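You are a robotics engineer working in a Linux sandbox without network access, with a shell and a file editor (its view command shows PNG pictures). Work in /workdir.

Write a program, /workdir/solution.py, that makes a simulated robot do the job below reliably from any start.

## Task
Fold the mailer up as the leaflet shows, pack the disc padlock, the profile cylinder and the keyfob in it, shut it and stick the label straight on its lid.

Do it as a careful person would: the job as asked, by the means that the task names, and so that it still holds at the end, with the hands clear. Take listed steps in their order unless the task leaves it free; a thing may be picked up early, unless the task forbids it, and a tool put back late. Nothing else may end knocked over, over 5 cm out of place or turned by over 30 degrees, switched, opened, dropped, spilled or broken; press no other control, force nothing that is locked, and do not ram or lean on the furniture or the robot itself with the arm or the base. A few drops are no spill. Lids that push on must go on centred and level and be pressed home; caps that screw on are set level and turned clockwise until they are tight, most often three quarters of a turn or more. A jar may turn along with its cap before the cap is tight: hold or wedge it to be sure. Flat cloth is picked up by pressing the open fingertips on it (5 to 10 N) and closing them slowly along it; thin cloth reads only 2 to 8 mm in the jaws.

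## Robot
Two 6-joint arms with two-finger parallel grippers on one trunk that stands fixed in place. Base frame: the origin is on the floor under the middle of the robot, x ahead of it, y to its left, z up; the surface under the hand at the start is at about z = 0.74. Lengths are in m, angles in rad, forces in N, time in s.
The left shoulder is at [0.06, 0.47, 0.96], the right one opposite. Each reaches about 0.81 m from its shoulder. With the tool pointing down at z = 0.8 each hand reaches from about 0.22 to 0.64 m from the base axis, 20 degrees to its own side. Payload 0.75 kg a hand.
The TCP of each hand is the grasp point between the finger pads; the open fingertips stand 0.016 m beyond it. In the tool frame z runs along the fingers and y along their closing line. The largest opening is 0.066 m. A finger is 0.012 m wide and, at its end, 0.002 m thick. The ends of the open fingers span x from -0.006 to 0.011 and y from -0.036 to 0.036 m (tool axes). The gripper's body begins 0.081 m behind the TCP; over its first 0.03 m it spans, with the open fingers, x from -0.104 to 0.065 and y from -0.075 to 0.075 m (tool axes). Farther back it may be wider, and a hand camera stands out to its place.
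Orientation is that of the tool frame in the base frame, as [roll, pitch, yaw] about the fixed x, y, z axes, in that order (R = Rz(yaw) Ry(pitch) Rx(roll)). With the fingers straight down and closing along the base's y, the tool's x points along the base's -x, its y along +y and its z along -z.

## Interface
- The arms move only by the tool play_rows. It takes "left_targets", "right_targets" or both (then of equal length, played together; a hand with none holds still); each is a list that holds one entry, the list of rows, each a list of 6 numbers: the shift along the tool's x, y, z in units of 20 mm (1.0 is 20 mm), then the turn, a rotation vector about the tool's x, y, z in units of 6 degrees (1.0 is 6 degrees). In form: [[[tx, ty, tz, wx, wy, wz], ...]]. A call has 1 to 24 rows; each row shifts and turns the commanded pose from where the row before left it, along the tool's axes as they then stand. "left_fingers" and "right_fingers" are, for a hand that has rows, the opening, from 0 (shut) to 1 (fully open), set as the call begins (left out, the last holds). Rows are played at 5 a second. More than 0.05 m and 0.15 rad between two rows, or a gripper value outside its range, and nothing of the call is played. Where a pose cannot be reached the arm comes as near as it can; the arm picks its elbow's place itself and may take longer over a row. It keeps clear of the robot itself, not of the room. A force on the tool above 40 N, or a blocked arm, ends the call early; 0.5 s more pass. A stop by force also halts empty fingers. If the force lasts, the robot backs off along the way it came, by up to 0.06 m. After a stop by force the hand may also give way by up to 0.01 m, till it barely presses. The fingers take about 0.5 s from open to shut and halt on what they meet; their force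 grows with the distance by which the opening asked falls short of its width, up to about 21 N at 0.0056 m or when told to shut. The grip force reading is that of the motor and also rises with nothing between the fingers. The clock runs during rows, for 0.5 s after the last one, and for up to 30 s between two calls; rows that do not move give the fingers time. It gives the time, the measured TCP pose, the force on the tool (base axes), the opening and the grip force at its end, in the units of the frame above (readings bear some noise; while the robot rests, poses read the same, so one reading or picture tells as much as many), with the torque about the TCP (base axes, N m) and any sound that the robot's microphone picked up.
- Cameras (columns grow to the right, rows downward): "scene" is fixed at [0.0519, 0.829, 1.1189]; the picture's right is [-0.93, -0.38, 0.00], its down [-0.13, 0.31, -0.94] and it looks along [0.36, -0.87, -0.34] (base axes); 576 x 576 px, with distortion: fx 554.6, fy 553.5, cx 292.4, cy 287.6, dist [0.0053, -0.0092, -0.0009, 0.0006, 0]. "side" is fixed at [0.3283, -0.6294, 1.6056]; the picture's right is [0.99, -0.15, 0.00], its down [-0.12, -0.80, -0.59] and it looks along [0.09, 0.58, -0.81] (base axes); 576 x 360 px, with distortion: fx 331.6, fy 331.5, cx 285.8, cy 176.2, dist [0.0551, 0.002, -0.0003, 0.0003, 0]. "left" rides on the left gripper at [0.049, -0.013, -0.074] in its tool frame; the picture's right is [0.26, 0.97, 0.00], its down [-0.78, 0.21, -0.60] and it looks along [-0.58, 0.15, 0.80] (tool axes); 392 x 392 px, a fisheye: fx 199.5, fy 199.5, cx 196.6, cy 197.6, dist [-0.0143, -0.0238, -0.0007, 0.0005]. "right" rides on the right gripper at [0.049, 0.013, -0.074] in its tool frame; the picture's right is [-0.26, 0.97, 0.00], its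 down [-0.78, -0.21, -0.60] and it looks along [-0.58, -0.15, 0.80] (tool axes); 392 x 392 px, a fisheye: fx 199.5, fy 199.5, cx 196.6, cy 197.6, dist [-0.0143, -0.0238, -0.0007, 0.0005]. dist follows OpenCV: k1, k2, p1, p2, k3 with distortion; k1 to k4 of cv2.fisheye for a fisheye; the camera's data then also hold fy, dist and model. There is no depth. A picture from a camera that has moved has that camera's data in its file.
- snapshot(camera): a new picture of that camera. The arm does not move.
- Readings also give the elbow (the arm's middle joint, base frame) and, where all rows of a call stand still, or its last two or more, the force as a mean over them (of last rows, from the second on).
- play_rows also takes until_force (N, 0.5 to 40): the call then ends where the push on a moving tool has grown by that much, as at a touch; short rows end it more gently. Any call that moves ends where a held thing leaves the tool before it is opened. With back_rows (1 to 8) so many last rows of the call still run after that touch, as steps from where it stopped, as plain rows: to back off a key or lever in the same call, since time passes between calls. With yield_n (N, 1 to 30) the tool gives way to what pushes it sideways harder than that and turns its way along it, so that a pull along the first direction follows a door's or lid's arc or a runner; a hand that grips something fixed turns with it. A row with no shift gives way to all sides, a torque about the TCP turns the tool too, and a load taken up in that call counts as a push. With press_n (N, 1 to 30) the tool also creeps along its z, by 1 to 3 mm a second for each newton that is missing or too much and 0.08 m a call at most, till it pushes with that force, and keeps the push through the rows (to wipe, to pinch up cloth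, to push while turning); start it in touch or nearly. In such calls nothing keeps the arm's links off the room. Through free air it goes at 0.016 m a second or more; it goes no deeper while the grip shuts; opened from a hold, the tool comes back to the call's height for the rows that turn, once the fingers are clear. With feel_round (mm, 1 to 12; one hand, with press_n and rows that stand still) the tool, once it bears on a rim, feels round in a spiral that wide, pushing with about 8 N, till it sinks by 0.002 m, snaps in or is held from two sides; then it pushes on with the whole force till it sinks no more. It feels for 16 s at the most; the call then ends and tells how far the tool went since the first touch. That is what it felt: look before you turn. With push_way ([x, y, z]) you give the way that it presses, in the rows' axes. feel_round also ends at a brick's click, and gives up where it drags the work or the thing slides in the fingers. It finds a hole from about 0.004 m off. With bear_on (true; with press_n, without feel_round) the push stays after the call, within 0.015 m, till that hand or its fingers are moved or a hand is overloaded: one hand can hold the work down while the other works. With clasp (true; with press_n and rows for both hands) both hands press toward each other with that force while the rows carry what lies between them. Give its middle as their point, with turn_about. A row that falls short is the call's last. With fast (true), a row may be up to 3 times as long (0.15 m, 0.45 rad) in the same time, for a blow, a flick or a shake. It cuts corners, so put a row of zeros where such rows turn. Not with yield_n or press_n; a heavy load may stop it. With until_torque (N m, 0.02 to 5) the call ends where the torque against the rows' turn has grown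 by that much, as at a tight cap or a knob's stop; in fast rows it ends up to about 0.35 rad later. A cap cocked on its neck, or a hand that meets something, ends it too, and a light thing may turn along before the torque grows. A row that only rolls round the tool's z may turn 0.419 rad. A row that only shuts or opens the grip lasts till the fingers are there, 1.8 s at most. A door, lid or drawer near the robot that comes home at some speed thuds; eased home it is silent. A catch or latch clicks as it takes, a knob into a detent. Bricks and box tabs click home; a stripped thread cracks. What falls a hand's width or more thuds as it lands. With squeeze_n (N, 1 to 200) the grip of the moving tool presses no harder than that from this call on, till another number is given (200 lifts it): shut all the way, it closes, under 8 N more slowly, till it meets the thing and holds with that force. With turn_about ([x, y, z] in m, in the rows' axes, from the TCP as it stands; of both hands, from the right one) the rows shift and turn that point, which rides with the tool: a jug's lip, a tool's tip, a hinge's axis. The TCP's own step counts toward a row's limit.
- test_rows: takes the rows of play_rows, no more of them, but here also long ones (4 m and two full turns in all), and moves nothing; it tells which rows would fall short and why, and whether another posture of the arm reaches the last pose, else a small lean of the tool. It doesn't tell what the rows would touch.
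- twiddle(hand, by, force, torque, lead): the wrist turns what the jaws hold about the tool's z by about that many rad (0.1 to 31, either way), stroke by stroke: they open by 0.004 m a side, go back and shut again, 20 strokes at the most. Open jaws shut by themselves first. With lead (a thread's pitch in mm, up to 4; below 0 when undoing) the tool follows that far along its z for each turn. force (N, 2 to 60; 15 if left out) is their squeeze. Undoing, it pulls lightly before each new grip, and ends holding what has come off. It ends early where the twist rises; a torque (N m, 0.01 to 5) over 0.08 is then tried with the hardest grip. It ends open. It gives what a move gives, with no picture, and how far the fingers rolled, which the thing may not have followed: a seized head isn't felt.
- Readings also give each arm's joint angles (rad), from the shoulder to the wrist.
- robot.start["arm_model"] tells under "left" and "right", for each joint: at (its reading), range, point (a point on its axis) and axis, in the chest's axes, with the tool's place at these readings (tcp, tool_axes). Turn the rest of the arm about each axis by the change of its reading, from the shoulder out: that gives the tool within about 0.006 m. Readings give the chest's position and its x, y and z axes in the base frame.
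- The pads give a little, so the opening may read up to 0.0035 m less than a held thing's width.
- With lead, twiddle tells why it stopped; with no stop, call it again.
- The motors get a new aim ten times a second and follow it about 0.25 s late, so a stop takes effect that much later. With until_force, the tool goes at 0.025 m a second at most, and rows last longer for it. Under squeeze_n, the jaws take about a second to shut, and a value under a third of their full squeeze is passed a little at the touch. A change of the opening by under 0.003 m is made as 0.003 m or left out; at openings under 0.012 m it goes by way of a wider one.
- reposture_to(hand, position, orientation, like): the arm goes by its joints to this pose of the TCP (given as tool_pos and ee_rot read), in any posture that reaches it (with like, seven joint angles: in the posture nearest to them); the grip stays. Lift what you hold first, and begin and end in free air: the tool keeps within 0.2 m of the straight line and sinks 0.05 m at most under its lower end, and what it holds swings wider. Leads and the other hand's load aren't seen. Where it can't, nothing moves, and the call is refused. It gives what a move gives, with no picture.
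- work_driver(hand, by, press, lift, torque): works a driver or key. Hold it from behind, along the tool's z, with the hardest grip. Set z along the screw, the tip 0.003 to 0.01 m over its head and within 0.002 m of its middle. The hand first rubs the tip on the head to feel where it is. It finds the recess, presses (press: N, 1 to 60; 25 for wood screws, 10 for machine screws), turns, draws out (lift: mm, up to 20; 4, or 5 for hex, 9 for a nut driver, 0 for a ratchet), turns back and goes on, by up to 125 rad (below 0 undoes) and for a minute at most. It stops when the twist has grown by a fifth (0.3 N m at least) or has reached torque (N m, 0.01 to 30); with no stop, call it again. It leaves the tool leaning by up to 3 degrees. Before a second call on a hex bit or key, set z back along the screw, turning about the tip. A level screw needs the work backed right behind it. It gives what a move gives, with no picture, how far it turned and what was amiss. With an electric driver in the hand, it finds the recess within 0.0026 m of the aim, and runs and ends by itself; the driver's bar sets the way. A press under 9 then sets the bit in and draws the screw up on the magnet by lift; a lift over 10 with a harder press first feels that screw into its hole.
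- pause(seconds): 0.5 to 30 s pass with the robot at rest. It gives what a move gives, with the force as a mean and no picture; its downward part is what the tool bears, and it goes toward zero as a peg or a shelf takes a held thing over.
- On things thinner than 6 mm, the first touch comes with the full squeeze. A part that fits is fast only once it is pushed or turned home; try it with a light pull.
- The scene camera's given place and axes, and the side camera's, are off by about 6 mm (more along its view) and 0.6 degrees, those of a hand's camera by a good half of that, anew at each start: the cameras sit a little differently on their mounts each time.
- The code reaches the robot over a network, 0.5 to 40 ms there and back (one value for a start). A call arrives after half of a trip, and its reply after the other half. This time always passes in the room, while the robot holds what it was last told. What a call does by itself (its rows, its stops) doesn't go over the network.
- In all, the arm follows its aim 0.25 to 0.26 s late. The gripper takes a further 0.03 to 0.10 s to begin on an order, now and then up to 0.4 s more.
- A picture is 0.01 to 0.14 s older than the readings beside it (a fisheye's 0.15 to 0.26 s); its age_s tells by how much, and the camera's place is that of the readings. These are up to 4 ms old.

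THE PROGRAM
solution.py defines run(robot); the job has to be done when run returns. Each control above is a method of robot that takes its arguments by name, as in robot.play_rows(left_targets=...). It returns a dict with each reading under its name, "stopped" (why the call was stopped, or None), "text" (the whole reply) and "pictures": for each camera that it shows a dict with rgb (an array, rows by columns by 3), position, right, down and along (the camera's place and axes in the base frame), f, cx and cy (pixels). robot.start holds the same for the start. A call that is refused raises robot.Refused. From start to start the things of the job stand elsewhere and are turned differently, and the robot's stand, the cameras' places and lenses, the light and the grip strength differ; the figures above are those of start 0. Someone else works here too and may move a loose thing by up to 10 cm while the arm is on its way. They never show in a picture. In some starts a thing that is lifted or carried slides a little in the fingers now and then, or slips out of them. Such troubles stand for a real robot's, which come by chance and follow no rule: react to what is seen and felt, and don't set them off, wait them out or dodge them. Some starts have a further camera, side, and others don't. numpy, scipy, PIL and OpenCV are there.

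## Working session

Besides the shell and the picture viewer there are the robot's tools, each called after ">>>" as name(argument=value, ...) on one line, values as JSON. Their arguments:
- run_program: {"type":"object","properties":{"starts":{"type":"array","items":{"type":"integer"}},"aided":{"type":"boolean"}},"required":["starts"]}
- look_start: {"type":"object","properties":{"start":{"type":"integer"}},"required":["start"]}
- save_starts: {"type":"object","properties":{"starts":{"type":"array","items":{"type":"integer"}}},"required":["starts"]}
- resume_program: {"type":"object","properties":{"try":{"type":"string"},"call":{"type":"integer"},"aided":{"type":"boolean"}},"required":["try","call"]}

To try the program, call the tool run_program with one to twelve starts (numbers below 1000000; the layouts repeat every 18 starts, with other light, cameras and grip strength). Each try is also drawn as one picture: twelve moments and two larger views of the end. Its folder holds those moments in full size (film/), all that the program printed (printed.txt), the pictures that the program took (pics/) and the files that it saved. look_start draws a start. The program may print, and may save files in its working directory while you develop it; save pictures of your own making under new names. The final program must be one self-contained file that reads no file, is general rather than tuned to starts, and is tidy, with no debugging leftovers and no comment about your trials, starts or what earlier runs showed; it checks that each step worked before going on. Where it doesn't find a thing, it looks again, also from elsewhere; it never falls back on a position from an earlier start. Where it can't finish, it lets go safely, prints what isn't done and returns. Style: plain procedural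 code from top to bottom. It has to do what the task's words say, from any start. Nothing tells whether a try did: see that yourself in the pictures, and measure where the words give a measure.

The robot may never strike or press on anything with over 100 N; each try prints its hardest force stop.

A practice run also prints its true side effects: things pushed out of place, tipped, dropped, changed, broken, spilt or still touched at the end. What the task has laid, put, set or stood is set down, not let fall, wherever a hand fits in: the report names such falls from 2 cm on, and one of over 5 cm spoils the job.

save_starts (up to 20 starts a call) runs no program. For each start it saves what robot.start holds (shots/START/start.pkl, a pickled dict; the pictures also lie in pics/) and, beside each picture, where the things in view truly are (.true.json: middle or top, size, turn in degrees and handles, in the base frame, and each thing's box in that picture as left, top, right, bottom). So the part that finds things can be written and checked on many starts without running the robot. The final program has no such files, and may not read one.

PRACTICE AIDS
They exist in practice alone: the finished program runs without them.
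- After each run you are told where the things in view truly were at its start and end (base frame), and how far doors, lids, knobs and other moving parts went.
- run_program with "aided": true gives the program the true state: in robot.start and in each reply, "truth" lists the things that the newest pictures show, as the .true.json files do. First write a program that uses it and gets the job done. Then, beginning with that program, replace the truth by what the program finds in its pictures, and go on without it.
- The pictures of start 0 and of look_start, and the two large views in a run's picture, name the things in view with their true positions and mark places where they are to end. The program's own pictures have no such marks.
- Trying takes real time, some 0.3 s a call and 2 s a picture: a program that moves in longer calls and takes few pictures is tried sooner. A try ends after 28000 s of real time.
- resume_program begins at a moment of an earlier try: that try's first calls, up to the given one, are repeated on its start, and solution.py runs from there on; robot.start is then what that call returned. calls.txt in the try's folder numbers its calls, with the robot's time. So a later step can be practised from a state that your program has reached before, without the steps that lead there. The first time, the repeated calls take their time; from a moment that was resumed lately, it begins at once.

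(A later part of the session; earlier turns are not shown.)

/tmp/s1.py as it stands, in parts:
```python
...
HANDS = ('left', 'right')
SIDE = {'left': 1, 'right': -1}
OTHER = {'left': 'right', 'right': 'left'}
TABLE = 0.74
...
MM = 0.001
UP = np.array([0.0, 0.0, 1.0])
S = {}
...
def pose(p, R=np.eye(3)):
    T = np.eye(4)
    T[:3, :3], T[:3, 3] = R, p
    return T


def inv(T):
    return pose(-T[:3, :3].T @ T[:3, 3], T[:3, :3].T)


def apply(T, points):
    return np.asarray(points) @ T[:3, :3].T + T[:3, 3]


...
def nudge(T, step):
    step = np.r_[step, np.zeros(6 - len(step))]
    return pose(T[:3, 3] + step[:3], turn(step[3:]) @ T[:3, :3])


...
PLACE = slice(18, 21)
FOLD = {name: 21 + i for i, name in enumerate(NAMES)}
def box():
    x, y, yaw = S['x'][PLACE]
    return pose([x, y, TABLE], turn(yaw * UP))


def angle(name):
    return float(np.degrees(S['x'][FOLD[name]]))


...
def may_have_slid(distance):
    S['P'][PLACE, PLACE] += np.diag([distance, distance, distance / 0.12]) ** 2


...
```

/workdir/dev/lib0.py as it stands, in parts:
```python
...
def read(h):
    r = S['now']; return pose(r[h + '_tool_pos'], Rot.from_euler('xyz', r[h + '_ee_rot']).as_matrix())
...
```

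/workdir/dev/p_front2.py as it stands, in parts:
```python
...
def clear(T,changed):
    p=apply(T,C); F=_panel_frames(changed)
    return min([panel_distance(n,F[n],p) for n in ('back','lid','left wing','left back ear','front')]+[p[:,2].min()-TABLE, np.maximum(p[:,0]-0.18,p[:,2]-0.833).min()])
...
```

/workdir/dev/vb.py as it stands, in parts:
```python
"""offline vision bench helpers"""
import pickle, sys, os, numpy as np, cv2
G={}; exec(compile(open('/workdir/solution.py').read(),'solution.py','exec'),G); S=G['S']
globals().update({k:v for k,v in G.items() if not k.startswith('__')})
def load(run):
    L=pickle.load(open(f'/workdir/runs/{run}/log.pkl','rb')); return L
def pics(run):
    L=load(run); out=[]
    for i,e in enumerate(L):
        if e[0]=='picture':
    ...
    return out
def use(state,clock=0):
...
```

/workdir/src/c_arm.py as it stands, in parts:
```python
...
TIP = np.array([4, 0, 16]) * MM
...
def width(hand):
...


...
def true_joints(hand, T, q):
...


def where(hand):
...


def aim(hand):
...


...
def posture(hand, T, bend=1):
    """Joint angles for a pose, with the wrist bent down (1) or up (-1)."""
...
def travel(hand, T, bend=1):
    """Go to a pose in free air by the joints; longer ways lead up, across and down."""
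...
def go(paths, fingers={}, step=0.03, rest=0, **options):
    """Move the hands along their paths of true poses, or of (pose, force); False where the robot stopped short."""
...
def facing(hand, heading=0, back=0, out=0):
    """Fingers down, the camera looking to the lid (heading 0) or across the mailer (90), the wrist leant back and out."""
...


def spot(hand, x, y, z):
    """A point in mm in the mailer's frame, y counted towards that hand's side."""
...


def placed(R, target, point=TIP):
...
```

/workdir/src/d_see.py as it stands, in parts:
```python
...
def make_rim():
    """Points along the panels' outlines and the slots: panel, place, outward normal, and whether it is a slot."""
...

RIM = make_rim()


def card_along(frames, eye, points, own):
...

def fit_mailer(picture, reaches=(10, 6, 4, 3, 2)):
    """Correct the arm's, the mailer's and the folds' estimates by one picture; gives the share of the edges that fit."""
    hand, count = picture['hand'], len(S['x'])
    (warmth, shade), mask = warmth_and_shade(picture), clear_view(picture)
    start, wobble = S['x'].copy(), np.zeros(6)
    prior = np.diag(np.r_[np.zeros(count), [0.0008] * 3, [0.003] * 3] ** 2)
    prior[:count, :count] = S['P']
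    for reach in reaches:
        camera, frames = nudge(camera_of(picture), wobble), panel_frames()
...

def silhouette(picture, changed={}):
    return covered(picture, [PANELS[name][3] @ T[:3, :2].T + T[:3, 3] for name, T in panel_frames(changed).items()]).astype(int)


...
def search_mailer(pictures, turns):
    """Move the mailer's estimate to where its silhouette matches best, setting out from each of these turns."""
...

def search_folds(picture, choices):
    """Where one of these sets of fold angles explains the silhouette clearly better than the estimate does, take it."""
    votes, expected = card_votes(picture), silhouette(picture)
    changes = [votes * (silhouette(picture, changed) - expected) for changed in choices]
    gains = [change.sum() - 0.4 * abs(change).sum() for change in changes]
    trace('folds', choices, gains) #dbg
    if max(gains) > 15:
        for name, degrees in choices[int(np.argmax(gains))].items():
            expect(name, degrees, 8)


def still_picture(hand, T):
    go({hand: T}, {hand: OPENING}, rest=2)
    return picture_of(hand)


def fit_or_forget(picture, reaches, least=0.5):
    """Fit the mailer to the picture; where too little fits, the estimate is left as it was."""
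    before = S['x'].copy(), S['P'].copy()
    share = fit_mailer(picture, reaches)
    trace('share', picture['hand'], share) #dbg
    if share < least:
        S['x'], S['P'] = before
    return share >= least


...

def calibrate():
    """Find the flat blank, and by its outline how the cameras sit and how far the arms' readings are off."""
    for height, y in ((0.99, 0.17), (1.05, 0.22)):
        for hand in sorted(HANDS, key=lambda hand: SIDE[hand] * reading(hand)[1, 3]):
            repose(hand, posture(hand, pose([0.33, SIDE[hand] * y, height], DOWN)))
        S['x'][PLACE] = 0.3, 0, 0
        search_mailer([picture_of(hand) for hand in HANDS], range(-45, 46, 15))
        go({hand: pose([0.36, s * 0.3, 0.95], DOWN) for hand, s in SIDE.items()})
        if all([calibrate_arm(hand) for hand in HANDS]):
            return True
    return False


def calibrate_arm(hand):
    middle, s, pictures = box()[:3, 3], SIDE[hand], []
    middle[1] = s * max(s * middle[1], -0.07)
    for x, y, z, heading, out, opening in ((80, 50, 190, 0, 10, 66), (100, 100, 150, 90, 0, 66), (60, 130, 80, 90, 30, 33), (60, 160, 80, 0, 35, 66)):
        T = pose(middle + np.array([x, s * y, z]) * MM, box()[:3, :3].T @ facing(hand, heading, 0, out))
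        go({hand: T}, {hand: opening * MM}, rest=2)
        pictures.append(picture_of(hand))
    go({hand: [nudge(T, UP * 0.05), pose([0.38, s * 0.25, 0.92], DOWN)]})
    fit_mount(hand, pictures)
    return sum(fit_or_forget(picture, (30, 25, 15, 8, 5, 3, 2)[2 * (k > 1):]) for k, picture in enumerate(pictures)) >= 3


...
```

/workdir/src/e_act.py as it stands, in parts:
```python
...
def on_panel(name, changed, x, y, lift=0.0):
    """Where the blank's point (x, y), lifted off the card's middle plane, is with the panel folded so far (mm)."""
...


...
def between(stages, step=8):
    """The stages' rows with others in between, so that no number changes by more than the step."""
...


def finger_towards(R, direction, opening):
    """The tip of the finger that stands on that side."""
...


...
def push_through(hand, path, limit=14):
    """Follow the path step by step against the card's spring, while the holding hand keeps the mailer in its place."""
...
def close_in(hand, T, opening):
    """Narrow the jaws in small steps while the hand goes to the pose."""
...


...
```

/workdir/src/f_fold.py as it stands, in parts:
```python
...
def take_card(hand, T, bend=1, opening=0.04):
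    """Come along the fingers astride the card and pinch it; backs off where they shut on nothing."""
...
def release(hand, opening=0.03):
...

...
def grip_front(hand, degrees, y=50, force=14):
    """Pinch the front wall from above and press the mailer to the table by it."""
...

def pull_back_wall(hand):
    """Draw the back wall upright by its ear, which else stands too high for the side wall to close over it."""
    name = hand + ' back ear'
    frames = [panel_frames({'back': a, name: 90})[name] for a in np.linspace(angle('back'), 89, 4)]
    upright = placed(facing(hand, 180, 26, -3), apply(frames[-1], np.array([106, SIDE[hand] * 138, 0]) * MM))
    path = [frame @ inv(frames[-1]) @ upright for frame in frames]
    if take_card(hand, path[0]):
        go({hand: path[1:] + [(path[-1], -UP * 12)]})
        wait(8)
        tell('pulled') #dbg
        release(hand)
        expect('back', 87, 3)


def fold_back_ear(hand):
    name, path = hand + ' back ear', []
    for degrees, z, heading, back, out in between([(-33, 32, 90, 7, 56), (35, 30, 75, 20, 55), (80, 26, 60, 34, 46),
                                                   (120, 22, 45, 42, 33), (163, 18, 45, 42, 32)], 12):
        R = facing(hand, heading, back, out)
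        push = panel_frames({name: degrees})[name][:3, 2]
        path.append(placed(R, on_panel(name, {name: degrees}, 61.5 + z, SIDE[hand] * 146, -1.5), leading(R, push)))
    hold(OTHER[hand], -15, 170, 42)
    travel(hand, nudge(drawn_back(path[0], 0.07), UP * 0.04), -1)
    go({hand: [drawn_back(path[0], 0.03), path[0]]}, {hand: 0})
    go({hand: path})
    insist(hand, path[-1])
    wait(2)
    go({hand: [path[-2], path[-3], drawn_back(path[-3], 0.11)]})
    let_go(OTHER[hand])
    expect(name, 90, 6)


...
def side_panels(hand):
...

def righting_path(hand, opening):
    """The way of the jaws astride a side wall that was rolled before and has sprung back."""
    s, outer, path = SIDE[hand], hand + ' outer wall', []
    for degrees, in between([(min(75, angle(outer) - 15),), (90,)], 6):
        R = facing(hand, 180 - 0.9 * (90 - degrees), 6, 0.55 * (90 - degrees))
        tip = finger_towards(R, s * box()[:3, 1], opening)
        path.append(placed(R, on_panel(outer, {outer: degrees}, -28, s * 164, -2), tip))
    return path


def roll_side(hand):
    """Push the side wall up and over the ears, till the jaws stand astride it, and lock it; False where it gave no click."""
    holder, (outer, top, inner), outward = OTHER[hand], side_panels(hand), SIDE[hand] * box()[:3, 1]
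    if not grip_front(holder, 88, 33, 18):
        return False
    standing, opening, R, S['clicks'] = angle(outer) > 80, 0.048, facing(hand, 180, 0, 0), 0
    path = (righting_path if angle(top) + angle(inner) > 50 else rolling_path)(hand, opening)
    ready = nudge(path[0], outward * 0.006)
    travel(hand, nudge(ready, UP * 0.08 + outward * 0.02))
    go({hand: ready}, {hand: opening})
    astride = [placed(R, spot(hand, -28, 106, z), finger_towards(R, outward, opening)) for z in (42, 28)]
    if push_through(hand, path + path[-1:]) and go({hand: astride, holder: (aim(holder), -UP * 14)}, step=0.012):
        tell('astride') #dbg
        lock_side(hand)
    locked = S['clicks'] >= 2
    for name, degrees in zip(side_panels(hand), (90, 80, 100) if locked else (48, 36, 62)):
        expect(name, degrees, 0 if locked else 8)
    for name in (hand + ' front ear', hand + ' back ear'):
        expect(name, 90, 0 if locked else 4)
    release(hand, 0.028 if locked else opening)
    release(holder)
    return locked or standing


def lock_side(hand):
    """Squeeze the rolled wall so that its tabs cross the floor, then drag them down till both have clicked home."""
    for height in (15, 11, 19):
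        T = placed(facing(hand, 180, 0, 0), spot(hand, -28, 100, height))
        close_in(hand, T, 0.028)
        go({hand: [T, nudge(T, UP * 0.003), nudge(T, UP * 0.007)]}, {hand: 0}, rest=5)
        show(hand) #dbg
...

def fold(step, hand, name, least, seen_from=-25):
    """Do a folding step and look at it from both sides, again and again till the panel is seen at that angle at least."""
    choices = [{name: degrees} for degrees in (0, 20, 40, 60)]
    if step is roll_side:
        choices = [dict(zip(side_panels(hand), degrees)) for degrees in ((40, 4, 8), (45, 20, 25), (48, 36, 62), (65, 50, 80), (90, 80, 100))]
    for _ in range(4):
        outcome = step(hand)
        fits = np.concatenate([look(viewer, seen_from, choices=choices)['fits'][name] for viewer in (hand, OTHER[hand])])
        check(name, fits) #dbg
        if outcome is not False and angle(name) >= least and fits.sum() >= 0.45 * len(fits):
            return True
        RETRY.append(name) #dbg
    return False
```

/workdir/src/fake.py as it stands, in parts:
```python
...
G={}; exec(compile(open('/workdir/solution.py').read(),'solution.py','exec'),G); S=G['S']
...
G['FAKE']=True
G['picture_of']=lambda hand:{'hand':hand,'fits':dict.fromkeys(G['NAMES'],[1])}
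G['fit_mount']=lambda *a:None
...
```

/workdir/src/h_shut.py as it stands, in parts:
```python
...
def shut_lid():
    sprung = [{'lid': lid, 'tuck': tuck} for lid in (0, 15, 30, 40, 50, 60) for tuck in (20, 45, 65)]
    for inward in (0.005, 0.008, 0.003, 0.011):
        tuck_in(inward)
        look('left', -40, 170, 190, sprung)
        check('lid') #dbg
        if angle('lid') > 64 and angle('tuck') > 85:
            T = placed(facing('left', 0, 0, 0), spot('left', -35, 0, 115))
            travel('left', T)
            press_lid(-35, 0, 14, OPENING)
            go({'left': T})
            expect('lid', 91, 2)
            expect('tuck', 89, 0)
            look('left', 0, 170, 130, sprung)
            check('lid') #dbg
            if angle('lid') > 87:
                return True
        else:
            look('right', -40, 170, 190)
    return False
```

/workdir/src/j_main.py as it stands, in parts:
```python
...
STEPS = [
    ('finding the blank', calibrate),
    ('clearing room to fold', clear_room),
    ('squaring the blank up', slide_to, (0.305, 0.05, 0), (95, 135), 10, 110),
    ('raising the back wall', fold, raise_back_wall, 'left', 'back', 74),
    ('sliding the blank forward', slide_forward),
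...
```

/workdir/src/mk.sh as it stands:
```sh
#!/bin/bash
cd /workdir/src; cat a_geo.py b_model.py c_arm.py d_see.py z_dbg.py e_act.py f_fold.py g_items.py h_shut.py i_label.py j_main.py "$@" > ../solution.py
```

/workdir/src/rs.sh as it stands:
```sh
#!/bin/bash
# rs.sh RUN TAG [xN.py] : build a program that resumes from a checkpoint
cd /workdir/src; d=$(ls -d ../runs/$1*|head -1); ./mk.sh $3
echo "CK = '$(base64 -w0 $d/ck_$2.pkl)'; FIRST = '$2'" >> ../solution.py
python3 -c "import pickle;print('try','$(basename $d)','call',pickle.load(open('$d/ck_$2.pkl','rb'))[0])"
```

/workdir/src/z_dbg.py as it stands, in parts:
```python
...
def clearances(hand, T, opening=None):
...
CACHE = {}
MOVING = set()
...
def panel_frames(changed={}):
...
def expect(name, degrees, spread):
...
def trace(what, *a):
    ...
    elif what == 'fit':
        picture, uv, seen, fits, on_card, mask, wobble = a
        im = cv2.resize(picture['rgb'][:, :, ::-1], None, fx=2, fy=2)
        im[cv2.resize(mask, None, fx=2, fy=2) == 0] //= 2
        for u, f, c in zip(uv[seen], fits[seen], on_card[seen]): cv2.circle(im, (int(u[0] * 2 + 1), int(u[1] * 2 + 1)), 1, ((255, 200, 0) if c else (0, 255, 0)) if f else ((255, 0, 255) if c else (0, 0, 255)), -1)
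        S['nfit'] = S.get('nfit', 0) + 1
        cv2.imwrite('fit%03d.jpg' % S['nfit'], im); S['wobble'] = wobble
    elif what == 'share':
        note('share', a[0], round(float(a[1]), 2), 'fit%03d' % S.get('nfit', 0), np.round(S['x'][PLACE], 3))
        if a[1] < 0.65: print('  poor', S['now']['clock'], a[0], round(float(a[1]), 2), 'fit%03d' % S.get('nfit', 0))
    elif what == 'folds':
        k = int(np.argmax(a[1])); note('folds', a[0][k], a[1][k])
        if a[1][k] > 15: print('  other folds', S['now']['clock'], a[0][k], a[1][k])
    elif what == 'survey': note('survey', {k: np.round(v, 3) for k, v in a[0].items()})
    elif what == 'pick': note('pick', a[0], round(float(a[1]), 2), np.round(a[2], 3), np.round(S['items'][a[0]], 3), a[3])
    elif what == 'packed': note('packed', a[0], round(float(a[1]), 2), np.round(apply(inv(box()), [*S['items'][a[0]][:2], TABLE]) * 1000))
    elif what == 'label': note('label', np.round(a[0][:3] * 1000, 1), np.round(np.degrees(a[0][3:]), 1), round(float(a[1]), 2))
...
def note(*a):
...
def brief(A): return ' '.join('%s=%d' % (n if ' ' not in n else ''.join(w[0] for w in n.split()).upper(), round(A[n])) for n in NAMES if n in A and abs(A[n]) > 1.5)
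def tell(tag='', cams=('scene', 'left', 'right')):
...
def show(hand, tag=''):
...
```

```bash
cd /workdir/src; python3 - <<'E'
s=open('f_fold.py').read()
a=s.index('def pull_back_wall'); b=s.index('def fold_back_ear')
s=s[:a]+'''def grip_back_ear(hand):
    """Draw the back wall upright by its ear, and press the mailer to the table by it."""
    name = hand + ' back ear'
    frames = [panel_frames({'back': a, name: 90})[name] for a in np.linspace(angle('back'), 89, 4)]
    upright = placed(facing(hand, 180, 26, -3), apply(frames[-1], np.array([106, SIDE[hand] * 138, 0]) * MM))
    path = [frame @ inv(frames[-1]) @ upright for frame in frames]
    if take_card(hand, path[0]):
        go({hand: path[1:] + [(path[-1], -UP * 12)]})
        expect('back', 89, 3)


'''+s[b:]
a=s.index('def righting_path'); b=s.index('def fold(')
s=s[:a]+'''def righting_path(hand, opening):
    """The way of the jaws astride a side wall that was rolled before and has sprung back."""
    s, outer, path = SIDE[hand], hand + ' outer wall', []
    for lean, in between([(max(15, 98 - angle(outer)),), (0,)], 6):
        R = facing(hand, 180 - 0.9 * lean, 0.35 * lean, 0.65 * lean)
        tip = finger_towards(R, s * box()[:3, 1], opening)
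        path.append(placed(R, on_panel(outer, {outer: 90 - lean}, -38, s * 166, -2), tip))
    return path


def roll_side(hand):
    """Push the side wall up and over the ears, till the jaws stand astride it, and lock it; False where it gave no click."""
    holder, (outer, top, inner), outward = OTHER[hand], side_panels(hand), SIDE[hand] * box()[:3, 1]
    if not grip_front(holder, 88, 33, 18):
        return False
    standing, R, S['clicks'] = angle(outer) > 80, facing(hand, 180, 0, 0), 0
    way, opening = (righting_path, 0.062) if angle(top) + angle(inner) > 50 else (rolling_path, 0.048)
    path = way(hand, opening)
    ready = nudge(path[0], outward * 0.006)
    travel(hand, nudge(ready, UP * 0.08 + outward * 0.02))
    go({hand: ready}, {hand: opening})
    high, *low = (placed(R, spot(hand, -28, 106, z), finger_towards(R, outward, 0.048)) for z in (56, 42, 28))
    if push_through(hand, path + path[-1:]) and go({hand: high, holder: (aim(holder), -UP * 14)}, {hand: 0.048}, step=0.008):
        tell('high') #dbg
        if angle(holder + ' outer wall') < 80:
            release(holder)
            grip_back_ear(holder)
        tell('pulled') #dbg
        if go({hand: low}, step=0.012):
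            tell('astride') #dbg
            lock_side(hand)
    locked = S['clicks'] >= 2
    for name, degrees in zip(side_panels(hand), (90, 80, 100) if locked else (50, 34, 70)):
        expect(name, degrees, 0 if locked else 8)
    for name in (hand + ' front ear', hand + ' back ear'):
        expect(name, 90, 0 if locked else 4)
    release(hand, 0.028 if locked else 0.048)
    release(holder)
    return locked or standing


def lock_side(hand):
    """Squeeze the rolled wall so that its tabs cross the floor, then drag them down till both have clicked home."""
    for height in (15, 19, 12):
        T = placed(facing(hand, 180, 0, 0), spot(hand, -28, 100, height))
        close_in(hand, T, 0.028)
        go({hand: [T, nudge(T, UP * 0.003), nudge(T, UP * 0.007)]}, {hand: 0}, rest=5)
        show(hand) #dbg
        if width(hand) < 0.013:
            T = where(hand)
            go({hand: T}, {hand: 0}, rest=2, squeeze_n=6)
            for depth in np.arange(0.004, apply(T, TIP)[2] - TABLE - 0.003, 0.004):
                if S['clicks'] >= 2 or not go({hand: (nudge(T, -UP * depth), -UP * 8)}, rest=1):
                    break
                show(hand, S['clicks']) #dbg
        go({hand: where(hand)}, {hand: max(0.022, width(hand) + 0.006)}, squeeze_n=200)
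        if S['clicks'] >= 2:
            break
        go({hand: nudge(aim(hand), UP * 0.008)})


'''+s[b:]
s=s.replace("((40, 4, 8), (45, 20, 25), (48, 36, 62), (65, 50, 80), (90, 80, 100))","((40, 4, 8), (45, 18, 30), (35, 20, 65), (50, 34, 70), (90, 80, 100))")
s=s.replace("look(viewer, seen_from, choices=choices)['fits'][name]","look(viewer, seen_from, name=name, choices=choices)['fits'][name]")
s=s.replace("for degrees in (0, 20, 40, 60)]","for degrees in (0, 18, 36, 54, 72, 90)]")
open('f_fold.py','w').write(s)
s=open('j_main.py').read()
import re
s=re.sub(r"    \('standing the back wall upright.*\n","",s)
open('j_main.py','w').write(s)

s=open('d_see.py').read()
a=s.index('def search_folds'); b=s.index('def still_picture')
s=s[:a]+s[b:]
a=s.index('def fit_or_forget'); b=s.index('def calibrate()')
s=s[:a]+'''def fit_best(picture, reaches, least=0.5, name='base', choices=()):
    """Fit the mailer to the picture, trying these other folds where the panel isn't found; forget it where too little fits."""
    before, results = (S['x'], S['P']), []
    for changed in ({}, *choices):
        S['x'], S['P'] = (part.copy() for part in before)
        for panel, degrees in changed.items():
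            expect(panel, degrees, 10)
        share = fit_mailer(picture, WIDE if changed else reaches)
        fits = picture['fits'][name]
        trace('share', picture['hand'], share, changed, fits) #dbg
        results.append((share + (fits.sum() + 2) / (len(fits) + 5), share, picture['fits'], S['x'], S['P']))
        if not changed and share >= least and fits.sum() >= 0.55 * len(fits):
            break
    _, share, picture['fits'], *after = max(results, key=lambda result: result[0])
    S['x'], S['P'] = after if share >= least else before
    return share >= least


def look(hand, x=-25, y=200, z=110, name='base', choices=(), far=False):
    """Measure the mailer from beside it; where it isn't as it was left, search for it, and from higher up."""
    for index in FOLD.values():
        if S['P'][index, index] > 0:
            S['P'][index, index] += np.radians(3) ** 2
    may_have_slid(0.006)
    for attempt in range(3):
        T = placed(facing(hand, 90, -5, 0), spot(hand, x, y + 25 * attempt, z + 60 * attempt))
        travel(hand, T)
        picture = still_picture(hand, T)
        if attempt:
            search_mailer([picture], (-20, 0, 20))
        if fit_best(picture, WIDE if far or attempt else WIDE[1:], 0.65 - 0.1 * attempt, name, choices):
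            return picture
    raise RuntimeError('the mailer is not seen in the shape it should have')


'''+s[b:]
s=s.replace("sum(fit_or_forget(picture, (30, 25, 15, 8, 5, 3, 2)[2 * (k > 1):]) for k, picture in enumerate(pictures)) >= 3","sum(fit_best(picture, WIDE[1:] if k > 1 else (30, *WIDE)) for k, picture in enumerate(pictures)) >= 3")
s=s.replace("def fit_mailer(picture, reaches=(10, 6, 4, 3, 2)):","def fit_mailer(picture, reaches):")
s=s.replace("RIM = make_rim()\n","RIM = make_rim()\nWIDE = (25, 13, 8, 5, 3, 2)\n")
s=s.replace("def silhouette(picture, changed={}):","def silhouette(picture):").replace("for name, T in panel_frames(changed).items()]).astype(int)","for name, T in panel_frames().items()])")
open('d_see.py','w').write(s)
s=open('h_shut.py').read()
s=s.replace("190, sprung)","190, 'lid', sprung)").replace("130, sprung)","130, 'lid', sprung)").replace("for lid in (0, 15, 30, 40, 50, 60) for tuck in (20, 45, 65)]","for lid in (0, 15, 30, 45, 58) for tuck in (30, 55)]")
open('h_shut.py','w').write(s)
s=open('z_dbg.py').read()
s=s.replace("""        note('share', a[0], round(float(a[1]), 2), 'fit%03d' % S.get('nfit', 0), np.round(S['x'][PLACE], 3))
        if a[1] < 0.65: print('  poor', S['now']['clock'], a[0], round(float(a[1]), 2), 'fit%03d' % S.get('nfit', 0))""",
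"""        note('share', a[0], round(float(a[1]), 2), 'fit%03d' % S.get('nfit', 0), np.round(S['x'][PLACE], 3), brief(a[2]), '%d/%d' % (sum(a[3]), len(a[3])))
        if a[1] < 0.65 and not a[2]: print('  poor', S['now']['clock'], a[0], round(float(a[1]), 2), 'fit%03d' % S.get('nfit', 0))""")
open('z_dbg.py','w').write(s)
s=open('fake.py').read()
s=s.replace("dict.fromkeys(G['NAMES'],[1])","dict.fromkeys(G['NAMES'],np.ones(9))")
open('fake.py','w').write(s)
E
cat > x19.py <<'E'
_lock = lock_side
TRIED = []
def lock_side(hand):
    if hand in TRIED: return _lock(hand)
    TRIED.append(hand)
LAST = 14
E
./mk.sh x19.py; for k in 3 15; do python3 fake.py $k | sed -n '/step 10/,$p' | grep -v 'CLOSE \(left\|right\) \(outer\|inner\|wall\|back\)'; done; sed -i "s/^TRIED = \[\]/TRIED = ['left']/" x19.py;  ./rs.sh 058_start3 11 x19.py
```

```text
== step 10
== step 11
   407.0 REPOSE tuck left 14 [-28.  82.  98.]
   414.8 NEAR LIMIT/JUMP left [-18. 148.  86.] [ 0.49  0.16  2.36  1.31  0.31 -3.03] [ 0.02  0.09  0.01  0.26 -0.05 -0.26]
   414.8 UNREACHABLE left [-18. 141.  59.] 0.0281 [ 0.51  0.25  2.36  1.62  0.29 -3.05]
   449.5 REPOSE tuck left 13 [-27.  99. 100.]
== step 12
   471.2 CLOSE tuck right 8 [ -38. -110.  119.]
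== step 13
   507.7 REPOSE tuck right 14 [-28. -82.  98.]
   540.5 REPOSE tuck right 13 [-27. -99. 100.]
time 544.9 retries ['left outer wall', 'right outer wall']
calls 719 time 544.9
== step 10
== step 11
   401.5 REPOSE tuck left 14 [-28.  82.  98.]
   409.3 NEAR LIMIT/JUMP left [-18. 148.  86.] [ 0.41  0.19  2.31  1.21  0.42 -3.05] [ 0.02  0.08  0.01  0.18 -0.05 -0.17]
   409.3 UNREACHABLE left [-18. 141.  59.] 0.0228 [ 0.43  0.28  2.31  1.42  0.38 -3.05]
   443.8 REPOSE tuck left 13 [-27.  99. 100.]
== step 12
   465.3 CLOSE tuck right 8 [ -38. -110.  119.]
== step 13
   501.8 REPOSE tuck right 14 [-28. -82.  98.]
   509.6 SINGULAR right [ -18. -141.   59.] [ 0.97  0.49  1.9  -0.07  0.14 -1.18]
   534.6 REPOSE tuck right 13 [-27. -99. 100.]
time 539.0 retries ['left outer wall', 'right outer wall']
calls 718 time 539.0
try 058_start3 call 540
```

```bash
cd /workdir/dev; cat > rp1.py <<'E'
import sys,itertools; sys.path.insert(0,'/workdir/dev')
from vb import *
G['trace']=lambda *a:None
n,s=pickle.load(open('/workdir/runs/058_start3/ck_11.pkl','rb')); use(s); S['now']={'clock':0,'left_gripper_width':0.062,'right_gripper_width':0.002}
CACHE['feeder']=pose([0.5,-0.3,0.815]); S['x'][FOLD['back']]=np.radians(88); S['x'][FOLD['lid']]=0.03
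res=[]
for h0,hr,br,orr in itertools.product((180,170,160),(0.6,0.9,1.2),(-0.2,0,0.2,0.35,0.5),(0.45,0.6,0.75,0.9)):
    worst=0; ok=True; clear=1
    for hand in HANDS:
      for place in ((0.39,0.085,0.05),(0.385,0.1,-0.08)):
        S['x'][PLACE]=place; s_=SIDE[hand]; outer=hand+' outer wall'; q=None
        for lean in np.linspace(46,0,8):
            R=facing(hand,h0-hr*lean,br*lean,orr*lean); tip=finger_towards(R,s_*box()[:3,1],0.062)
            T=placed(R,on_panel(outer,{outer:90-lean},-38,s_*166,-2),tip)
            if q is None: q=posture(hand,T)
            q2,miss=true_joints(hand,T,q)
            if miss>0.001 or abs(q2[5])>2.95 or abs(q2[4])<0.2 or abs(q2-q).max()>0.5: ok=False; break
            q=q2
            p=apply(inv(panel_frames({outer:90-lean})[outer])@T,finger_towards(R,-s_*box()[:3,1],0.064))*1000
            b=90+np.degrees(np.arctan2(176-abs(p[1]),p[2]-5)); worst=max(worst,b)
            MOVING.clear(); MOVING.update([outer]); c=clearances(hand,T); clear=min(clear,*(c[k] for k in ('lid','tuck',hand+' wing','back')))
        if not ok: break
      if not ok: break
    if ok: res.append((round(worst),h0,hr,br,orr,round(clear*1000)))
for r in sorted(res)[:12]: print(r)
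E
python3 rp1.py
```

```text
(107, 160, 0.9, 0.2, 0.75, 8)
(107, 170, 1.2, 0.2, 0.75, 8)
(107, 180, 1.2, 0.2, 0.75, 11)
(109, 160, 1.2, 0.2, 0.75, 3)
(110, 160, 1.2, 0.35, 0.45, 10)
(111, 160, 0.9, 0.35, 0.45, 16)
(111, 170, 1.2, 0.35, 0.45, 14)
(113, 170, 0.9, 0.35, 0.45, 22)
(113, 180, 1.2, 0.35, 0.45, 21)
(114, 160, 0.6, 0.35, 0.45, 24)
(114, 170, 0.9, 0.2, 0.6, 13)
(114, 180, 1.2, 0, 0.9, 2)
```

```bash
cd /workdir/src; sed -i 's/180 - 0.9 \* lean, 0.35 \* lean, 0.65 \* lean/180 - 1.2 * lean, 0.2 * lean, 0.75 * lean/; s/between(\[(max(15, 98 - angle(outer)),), (0,)\], 6)/between([(np.clip(96 - angle(outer), 15, 48),), (0,)], 6)/' f_fold.py;  sed -i "s/^TRIED = .*/TRIED = []/" x19.py; ./mk.sh x19.py; for k in 3 15; do python3 fake.py $k | sed -n '/step 10/,$p' | grep -v 'CLOSE \(left\|right\) \(outer\|inner\|wall\|back\)\|tuck'; done; sed -i "s/^TRIED = \[\]/TRIED = ['left']/" x19.py;  ./rs.sh 058_start3 11 x19.py
```

```text
== step 10
== step 11
   417.5 CLOSE left wing left 3 [-15. 129.  61.]
== step 12
== step 13
   516.5 CLOSE right wing right 6 [ -15. -129.   61.]
time 542.5 retries ['left outer wall', 'right outer wall']
calls 717 time 542.5
== step 10
== step 11
   412.0 CLOSE left wing left 3 [-15. 129.  61.]
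== step 12
== step 13
   510.8 CLOSE right wing right 6 [ -15. -129.   61.]
time 536.8 retries ['left outer wall', 'right outer wall']
calls 716 time 536.8
try 058_start3 call 540
```

>>> resume_program(try="058_start3", call=540, aided=true)

```text
start 3: the program ran to its end; ended at 1077 s after 319 calls; force stops 3, the hardest at 59 N; side effects: none; picture: runs/062_start3/film.png
truly, at the start (base frame, m): mailer middle [0.271, 0.135, 0.741], turned -105.0 degrees; disc padlock middle [0.439, 0.44, 0.749], turned 42.0 degrees; mailer inside top [0.275, 0.134, 0.743], turned -105.0 degrees; profile cylinder middle [0.481, 0.286, 0.748], turned 109.0 degrees; keyfob middle [0.601, 0.202, 0.748], turned 162.0 degrees; label middle [0.533, -0.281, 0.815], turned -101.0 degrees; mailer right back ear middle [0.33, -0.012, 0.741], turned to 0.0 degrees (shut 90.0, open 0.0); mailer right outer wall middle [0.237, 0.003, 0.741], turned to 0.0 degrees (shut 90.0, open 0.0); mailer right wall top middle [0.227, -0.033, 0.741], turned to 0.0 degrees (shut 90.0, open 0.0); mailer right inner wall middle [0.218, -0.068, 0.741], turned to 0.0 degrees (shut 90.0, open 0.0); mailer back wall middle [0.363, 0.111, 0.741], turned to -0.0 degrees (shut 90.0, open 0.0); mailer right front ear middle [0.148, 0.036, 0.741], turned to -0.0 degrees (shut 90.0, open 0.0); mailer right lid wing middle [0.425, -0.026, 0.741], turned to 0.0 degrees (shut 90.0, open 0.0); mailer left inner wall middle [0.324, 0.339, 0.741], turned to 0.0 degrees (shut 90.0, open 0.0); mailer front wall middle [0.179, 0.159, 0.741], turned to 0.0 degrees (shut 90.0, open 0.0); mailer lid middle [0.454, 0.088, 0.741], turned to -0.0 degrees (shut 90.0, open 0.0)
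truly, at the end (base frame, m): mailer middle [0.409, 0.077, 0.741], turned -90.0 degrees; disc padlock middle [0.456, 0.482, 0.749], turned -90.0 degrees; mailer inside top [0.413, 0.076, 0.743], turned -90.0 degrees; profile cylinder middle [0.339, 0.521, 0.748], turned 0.0 degrees; keyfob middle [0.533, 0.54, 0.748], turned 0.0 degrees; label middle [0.533, -0.281, 0.815], turned -101.0 degrees; mailer right lid wing middle [0.481, -0.041, 0.869], turned to 0.1 degrees (shut 90.0, open 0.0); mailer left lid wing middle [0.483, 0.193, 0.869], turned to -4.3 degrees (shut 90.0, open 0.0); mailer tuck flap middle [0.487, 0.076, 0.958], turned to 0.0 degrees (shut 90.0, open 0.0); mailer left inner wall middle [0.41, 0.194, 0.822], turned to 31.7 degrees (shut 90.0, open 0.0); mailer left wall top middle [0.41, 0.22, 0.798], turned to 55.5 degrees (shut 90.0, open 0.0); mailer lid middle [0.481, 0.076, 0.868], turned to 1.7 degrees (shut 90.0, open 0.0); mailer left front ear middle [0.374, 0.175, 0.775], turned to 92.9 degrees (shut 90.0, open 0.0); mailer right front ear middle [0.373, -0.022, 0.775], turned to 93.2 degrees (shut 90.0, open 0.0); mailer left outer wall middle [0.41, 0.201, 0.768], turned to 52.0 degrees (shut 90.0, open 0.0); mailer right back ear middle [0.446, -0.023, 0.776], turned to 90.8 degrees (shut 90.0, open 0.0)
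truly, parts that move: mailer right back ear turns from 90 (shut) to 0 (open) degrees: 0 at the start, 0 to 94.2 on the way, 90.8 at the end; mailer right outer wall turns from 90 (shut) to 0 (open) degrees: 0 at the start, 0 to 2.7 on the way, -0 at the end; mailer right wall top turns from 90 (shut) to 0 (open) degrees: 0 at the start, 0 to 0.3 on the way, 0.2 at the end; mailer right inner wall turns from 90 (shut) to 0 (open) degrees: 0 at the start, 0 to 0.8 on the way, 0.7 at the end; mailer back wall turns from 90 (shut) to 0 (open) degrees: -0 at the start, -0 to 91.1 on the way, 84.6 at the end; mailer right front ear turns from 90 (shut) to 0 (open) degrees: -0 at the start, -0 to 93.4 on the way, 93.2 at the end; mailer right lid wing turns from 90 (shut) to 0 (open) degrees: 0 at the start, 0 to 0.1 on the way, 0.1 at the end; mailer left inner wall turns from 90 (shut) to 0 (open) degrees: 0 at the start, -1.4 to 120 on the way, 31.7 at the end
Stopped at locking the left side: it did not work. Not done: locking the left side, lifting the right side, locking the right side, packing the profile cylinder, packing the keyfob, packing the disc padlock, folding the right wing, folding the left wing, shutting the lid, sticking the label on.
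time 1076.7 retries ['left outer wall', 'left outer wall', 'left outer wall', 'left outer wall']
```

```bash
cd /workdir/runs; cat $(ls -d 062*)/notes.txt | cut -c1-190
```

```text
  756 == step 11 locking the left side
  791 TRUE high (-3 0 0 tilt 0) back=75 front=90 LOW=90 LWT=46 LIW=65 LBE=97 LFE=95 LW=4 RBE=94 RFE=93
  807 TRUE pulled (-3 0 0 tilt 0) back=92 front=87 LOW=90 LWT=49 LIW=63 LBE=92 LFE=93 RBE=90 RFE=93
  808 TRUE astride (-3 0 0 tilt 0) back=92 front=86 LOW=87 LWT=66 LIW=73 LBE=92 LFE=91 RBE=90 RFE=93
  814  l 814: -28 99 20.8 err -0.1 -0.8 -1.2 F 3 -5 -8 w 8
  817 0 l 817: -28 100 16.1 err 0.6 0.4 -0.6 F 0 1 10 w 9
  819 0 l 819: -28 100 10.7 err -0.1 0.3 -2.0 F 1 0 8 w 9
  819 0 l 819: -29 100 5.9 err -0.4 0.3 -2.8 F 0 -1 9 w 9
  820 0 l 820: -29 100 2.5 err -0.7 0.4 -2.2 F 1 -1 12 w 9
  825  l 825: -29 101 21.4 err -1.1 0.7 -4.6 F 2 -3 -10 w 8
  827 0 l 827: -30 102 11.6 err -1.2 0.5 -5.7 F 1 -2 7 w 9
  828 0 l 828: -30 101 11.5 err -1.2 0.5 -1.9 F 0 0 9 w 9
  829 0 l 829: -30 102 8.6 err -0.7 0.7 -0.8 F 3 -1 11 w 9
  831 0 l 831: -31 102 3.7 err -1.4 0.8 -1.7 F 0 -1 7 w 9
  835  l 835: -31 102 14.6 err -3.3 1.4 -4.4 F 1 -1 -9 w 8
  838 0 l 838: -34 102 7.2 err -2.1 0.1 -3.3 F 0 -1 7 w 9
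  839 0 l 839: -34 102 4.3 err -2.8 0.3 -2.2 F 0 -1 8 w 9
  855 share left 0.84 fit030 [0.393 0.091 0.028]  96/102
  863 share right 0.86 fit031 [0.392 0.089 0.031]  86/93
  863 est left outer wall 182/195 back=84 front=87 LOW=57 LWT=25 LIW=80 LBE=95 LFE=93 RBE=87 RFE=91
  863 TRUE     (-1 3 0 tilt 0) front=87 LOW=52 LWT=38 LIW=72 LFE=89 LW=-4 RFE=93
  893 TRUE high (0 -1 -2 tilt 0) back=90 front=90 lid=2 LOW=89 LWT=97 LBE=135 LFE=93 LW=-4 RBE=89 RFE=93
  911 TRUE pulled (2 -1 -1 tilt 0) back=91 front=86 LOW=90 LWT=97 LBE=137 LFE=93 RBE=89 RFE=93
  912    ! 912.1 stopped in row 3 (left hand): the force on the tool passed its limit at 51 N (the readings are from after the stop); the commanded pose is now the measured one []
  925 share left 0.83 fit032 [0.396 0.089 0.009]  91/93
  932 share right 0.81 fit033 [0.396 0.085 0.015]  41/67
  932 est left outer wall 132/160 back=84 front=87 LOW=56 LWT=25 LIW=55 LBE=96 LFE=92 LW=-3 RBE=88 RFE=93
  932 TRUE     (-2 4 0 tilt 0) front=87 LOW=52 LWT=55 LIW=27 LFE=93 LW=-4 RFE=93
  962 TRUE high (-3 1 -1 tilt 0) back=84 front=90 LOW=91 LWT=60 LIW=36 LBE=97 LFE=111 LW=-4 RBE=90 RFE=93
  979 TRUE pulled (4 -2 -1 tilt 0) back=89 front=90 LOW=90 LWT=60 LIW=36 LBE=97 LFE=97 RBE=90 RFE=93
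  980    ! 980.0 stopped in row 3 (left hand): the force on the tool passed its limit at 46 N (the readings are from after the stop); the commanded pose is now the measured one []
  992 share left 0.85 fit034 [0.402 0.083 0.006]  86/97
 1000 share right 0.79 fit035 [0.402 0.08  0.01 ]  36/67
 1000 share right 0.76 fit036 [0.402 0.08  0.011] LOW=40 LWT=4 LIW=8 21/57
 1000 share right 0.8 fit037 [0.402 0.08  0.01 ] LOW=45 LWT=18 LIW=30 38/67
 1000 share right 0.79 fit038 [0.402 0.08  0.01 ] LOW=35 LWT=20 LIW=65 36/67
 1000 share right 0.79 fit039 [0.402 0.08  0.01 ] LOW=50 LWT=34 LIW=70 36/67
 1000 share right 0.85 fit040 [0.402 0.08  0.011] LOW=90 LWT=80 LIW=100 12/30
 1000 est left outer wall 124/164 back=84 front=87 LOW=58 LWT=35 LIW=47 LBE=94 LFE=92 LW=-3 RBE=89 RFE=93
 1000 TRUE     (-1 3 0 tilt 0) front=86 LOW=52 LWT=55 LIW=32 LFE=93 LW=-4 RFE=93
 1030 TRUE high (-2 1 -1 tilt 0) back=82 front=88 LOW=91 LWT=60 LIW=37 LBE=97 LFE=112 LW=-4 RBE=91 RFE=93
 1047 TRUE pulled (7 -3 -1 tilt 0) back=90 front=88 LOW=90 LWT=60 LIW=36 LBE=96 LFE=95 RBE=90 RFE=93
 1048    ! 1048.8 stopped in row 3 (left hand): the force on the tool passed its limit at 59 N (the readings are from after the stop); the commanded pose is now the measured one []
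 1061 share left 0.83 fit041 [ 0.411  0.077 -0.011]  88/94
 1069 share right 0.78 fit042 [ 0.411  0.074 -0.003]  32/67
 1069 share right 0.78 fit043 [ 0.41   0.074 -0.002] LOW=40 LWT=4 LIW=8 24/57
 1069 share right 0.73 fit044 [ 0.411  0.074 -0.003] LOW=45 LWT=18 LIW=30 16/65
 1069 share right 0.76 fit045 [ 0.411  0.074 -0.002] LOW=35 LWT=20 LIW=65 26/65
 1069 share right 0.79 fit046 [ 0.411  0.074 -0.003] LOW=50 LWT=34 LIW=70 33/67
 1069 share right 0.87 fit047 [ 0.41   0.074 -0.001] LOW=90 LWT=80 LIW=100 43/60
 1069 est left outer wall 131/154 back=84 front=87 LOW=96 LWT=80 LIW=100 LBE=89 LFE=90 LW=-3 RBE=88 RFE=93
 1069 TRUE     (-1 3 0 tilt 0) front=87 LOW=52 LWT=56 LIW=32 LFE=93 LW=-4 RFE=93
 1076 end
```

```bash
cd /workdir/src; cat > x20.py <<'E'
def lock_side(hand):
    for height, squeeze in ((15, 11), (15, 16), (15, 21)):
        T = placed(facing(hand, 180, 0, 0), spot(hand, -28, 100, height))
        close_in(hand, T, 0.028)
        go({hand: [T, nudge(T, UP * 0.003), nudge(T, UP * 0.007)]}, {hand: 0}, rest=5)
        show(hand); tell('squeezed')
        if width(hand) < 0.013:
            T = where(hand)
            go({hand: T}, {hand: 0}, rest=2, squeeze_n=squeeze)
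            for depth in np.arange(0.004, apply(T, TIP)[2] - TABLE - 0.003, 0.004):
                if S['clicks'] >= 2 or not go({hand: (nudge(T, -UP * depth), -UP * squeeze * 1.2)}, rest=1):
                    break
                show(hand, (S['clicks'], S['now'][hand + '_finger_force'])); tell('')
        go({hand: where(hand)}, {hand: max(0.022, width(hand) + 0.006)}, squeeze_n=200)
        if S['clicks'] >= 2:
            break
        go({hand: nudge(aim(hand), UP * 0.008)})
STEPS[11] = ('x', roll_side, 'left'); LAST = 12
E
./rs.sh 058_start3 11 x20.py
```

```text
try 058_start3 call 540
```

>>> resume_program(try="058_start3", call=540, aided=true)

```text
start 3: the program ran to its end; ended at 859 s after 134 calls; force stops 0; side effects: none; picture: runs/063_start3/film.png
truly, at the start (base frame, m): mailer middle [0.271, 0.135, 0.741], turned -105.0 degrees; disc padlock middle [0.439, 0.44, 0.749], turned 42.0 degrees; mailer inside top [0.275, 0.134, 0.743], turned -105.0 degrees; profile cylinder middle [0.481, 0.286, 0.748], turned 109.0 degrees; keyfob middle [0.601, 0.202, 0.748], turned 162.0 degrees; label middle [0.533, -0.281, 0.815], turned -101.0 degrees; mailer right back ear middle [0.33, -0.012, 0.741], turned to 0.0 degrees (shut 90.0, open 0.0); mailer right outer wall middle [0.237, 0.003, 0.741], turned to 0.0 degrees (shut 90.0, open 0.0); mailer right wall top middle [0.227, -0.033, 0.741], turned to 0.0 degrees (shut 90.0, open 0.0); mailer right inner wall middle [0.218, -0.068, 0.741], turned to 0.0 degrees (shut 90.0, open 0.0); mailer back wall middle [0.363, 0.111, 0.741], turned to -0.0 degrees (shut 90.0, open 0.0); mailer right front ear middle [0.148, 0.036, 0.741], turned to -0.0 degrees (shut 90.0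, open 0.0); mailer right lid wing middle [0.425, -0.026, 0.741], turned to 0.0 degrees (shut 90.0, open 0.0); mailer left inner wall middle [0.324, 0.339, 0.741], turned to 0.0 degrees (shut 90.0, open 0.0); mailer front wall middle [0.179, 0.159, 0.741], turned to 0.0 degrees (shut 90.0, open 0.0); mailer lid middle [0.454, 0.088, 0.741], turned to -0.0 degrees (shut 90.0, open 0.0)
truly, at the end (base frame, m): mailer middle [0.391, 0.091, 0.741], turned -88.0 degrees; disc padlock middle [0.456, 0.482, 0.749], turned -90.0 degrees; mailer inside top [0.395, 0.092, 0.743], turned -88.0 degrees; profile cylinder middle [0.339, 0.521, 0.748], turned 0.0 degrees; keyfob middle [0.533, 0.54, 0.748], turned 0.0 degrees; label middle [0.533, -0.281, 0.815], turned -101.0 degrees; mailer tuck flap middle [0.442, 0.093, 0.958], turned to 0.0 degrees (shut 90.0, open 0.0); mailer left lid wing middle [0.444, 0.21, 0.869], turned to -1.4 degrees (shut 90.0, open 0.0); mailer right lid wing middle [0.451, -0.024, 0.869], turned to 0.1 degrees (shut 90.0, open 0.0); mailer lid middle [0.447, 0.093, 0.868], turned to 1.8 degrees (shut 90.0, open 0.0); mailer left wall top middle [0.387, 0.192, 0.81], turned to 65.8 degrees (shut 90.0, open 0.0); mailer left inner wall middle [0.388, 0.165, 0.789], turned to 67.9 degrees (shut 90.0, open 0.0); mailer left front ear middle [0.351, 0.19, 0.775], turned to 89.6 degrees (shut 90.0, open 0.0); mailer left outer wall middle [0.387, 0.195, 0.775], turned to 89.1 degrees (shut 90.0, open 0.0); mailer left back ear middle [0.42, 0.193, 0.773], turned to 89.6 degrees (shut 90.0, open 0.0); mailer right front ear middle [0.358, -0.008, 0.775], turned to 93.2 degrees (shut 90.0, open 0.0)
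truly, parts that move: mailer right back ear turns from 90 (shut) to 0 (open) degrees: 0 at the start, 0 to 94.2 on the way, 89.5 at the end; mailer right outer wall turns from 90 (shut) to 0 (open) degrees: 0 at the start, 0 to 2 on the way, 0 at the end; mailer right wall top turns from 90 (shut) to 0 (open) degrees: 0 at the start, 0 to 0.3 on the way, 0.2 at the end; mailer right inner wall turns from 90 (shut) to 0 (open) degrees: 0 at the start, 0 to 0.8 on the way, 0.7 at the end; mailer back wall turns from 90 (shut) to 0 (open) degrees: -0 at the start, -0 to 91.3 on the way, 91.3 at the end; mailer right front ear turns from 90 (shut) to 0 (open) degrees: -0 at the start, -0 to 93.4 on the way, 93.2 at the end; mailer right lid wing turns from 90 (shut) to 0 (open) degrees: 0 at the start, 0 to 0.1 on the way, 0.1 at the end; mailer left inner wall turns from 90 (shut) to 0 (open) degrees: 0 at the start, 0 to 113 on the way, 67.9 at the end
Stopped at x: it did not work. Not done: x, lifting the right side, locking the right side, packing the profile cylinder, packing the keyfob, packing the disc padlock, folding the right wing, folding the left wing, shutting the lid, sticking the label on.
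time 859.3 retries []
```

```bash
cd /workdir/runs; cat $(ls -d 063*)/notes.txt | cut -c1-190
```

```text
  756 == step 11 x
  790 TRUE high (-2 0 0 tilt 0) back=75 front=89 LOW=90 LWT=45 LIW=68 LBE=96 LFE=93 RBE=94 RFE=93
  807 TRUE pulled (-3 -1 -1 tilt 0) back=90 front=86 LOW=90 LWT=50 LIW=63 LBE=92 LFE=93 RBE=90 RFE=93
  808 TRUE astride (-3 -1 -1 tilt 0) back=91 front=86 LOW=87 LWT=66 LIW=74 LBE=92 LFE=91 RBE=90 RFE=93
  813  l 813: -29 100 19.8 err -1.0 0.1 -2.2 F 1 -3 -8 w 8
  813 TRUE squeezed (-4 1 -1 tilt 1) back=95 front=86 LOW=90 LWT=68 LIW=112 LBE=90 LFE=90 RBE=90 RFE=93
  817 (0, 12.4) l 817: -28 100 14.1 err 0.6 0.2 -1.7 F 0 1 15 w 9
  817 TRUE  (-4 0 -1 tilt 0) back=92 front=87 LOW=90 LWT=68 LIW=112 LBE=90 LFE=90 RBE=89 RFE=93
  818 (0, 9.4) l 818: -29 100 8.9 err 0.3 0.2 -2.9 F 1 -1 13 w 9
  818 TRUE  (-4 0 -1 tilt 0) back=92 front=87 LOW=90 LWT=68 LIW=112 LBE=90 LFE=90 RBE=89 RFE=93
  819 (0, 9.7) l 819: -29 100 5.6 err 0.1 -0.0 -2.2 F 1 -1 15 w 9
  819 TRUE  (-4 0 -1 tilt 0) back=92 front=87 LOW=90 LWT=68 LIW=112 LBE=90 LFE=90 RBE=89 RFE=93
  820 (0, 10.1) l 820: -29 101 2.7 err -0.0 0.5 -1.1 F 1 0 20 w 9
  820 TRUE  (-4 0 -2 tilt 0) back=90 front=85 LOW=90 LWT=68 LIW=112 LBE=90 LFE=90 RBE=89 RFE=93
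  824  l 824: -30 102 17.8 err -2.0 1.7 -4.2 F 0 -1 -9 w 8
  824 TRUE squeezed (-5 2 -2 tilt 2) back=94 front=82 LOW=90 LWT=67 LIW=113 LBE=90 LFE=90 ROW=2 RBE=89 RFE=93
  828 (0, 16.9) l 828: -32 103 10.9 err -1.6 1.1 -2.8 F 3 -1 21 w 9
  828 TRUE  (-7 3 -2 tilt 0) back=91 front=86 LOW=90 LWT=68 LIW=112 LBE=90 LFE=90 RBE=88 RFE=93
  829 (0, 16.9) l 829: -31 103 9.1 err -1.3 1.1 -0.6 F 0 0 24 w 9
  829 TRUE  (-7 3 -2 tilt 0) back=91 front=86 LOW=90 LWT=69 LIW=111 LBE=90 LFE=90 RBE=88 RFE=93
  830 (0, 14.5) l 830: -31 103 5.4 err -1.4 1.1 -0.3 F 1 0 23 w 9
  830 TRUE  (-7 2 -2 tilt 0) back=91 front=86 LOW=90 LWT=69 LIW=111 LBE=90 LFE=90 RBE=88 RFE=93
  835  l 835: -31 102 17.2 err -2.8 1.7 -4.8 F 0 0 -9 w 8
  835 TRUE squeezed (-5 2 -2 tilt 1) back=94 front=85 LOW=90 LWT=67 LIW=113 LBE=90 LFE=90 RBE=89 RFE=93
  839 (0, 27.2) l 839: -33 102 11.9 err -1.9 0.0 -1.2 F 1 -1 30 w 8
  839 TRUE  (-6 1 -2 tilt 0) back=91 front=85 LOW=90 LWT=68 LIW=112 LBE=90 LFE=90 RBE=88 RFE=93
  840 (0, 26.9) l 840: -33 102 11.0 err -1.7 0.1 1.8 F -4 5 36 w 8
  840 TRUE  (-6 1 -2 tilt 0) back=91 front=85 LOW=90 LWT=69 LIW=111 LBE=90 LFE=90 RBE=89 RFE=93
  841 (0, 27.0) l 841: -32 102 9.5 err -1.5 0.1 4.3 F -3 2 38 w 8
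  841 TRUE  (-6 1 -2 tilt 0) back=91 front=85 LOW=90 LWT=69 LIW=111 LBE=90 LFE=90 RBE=89 RFE=93
  859 end
```

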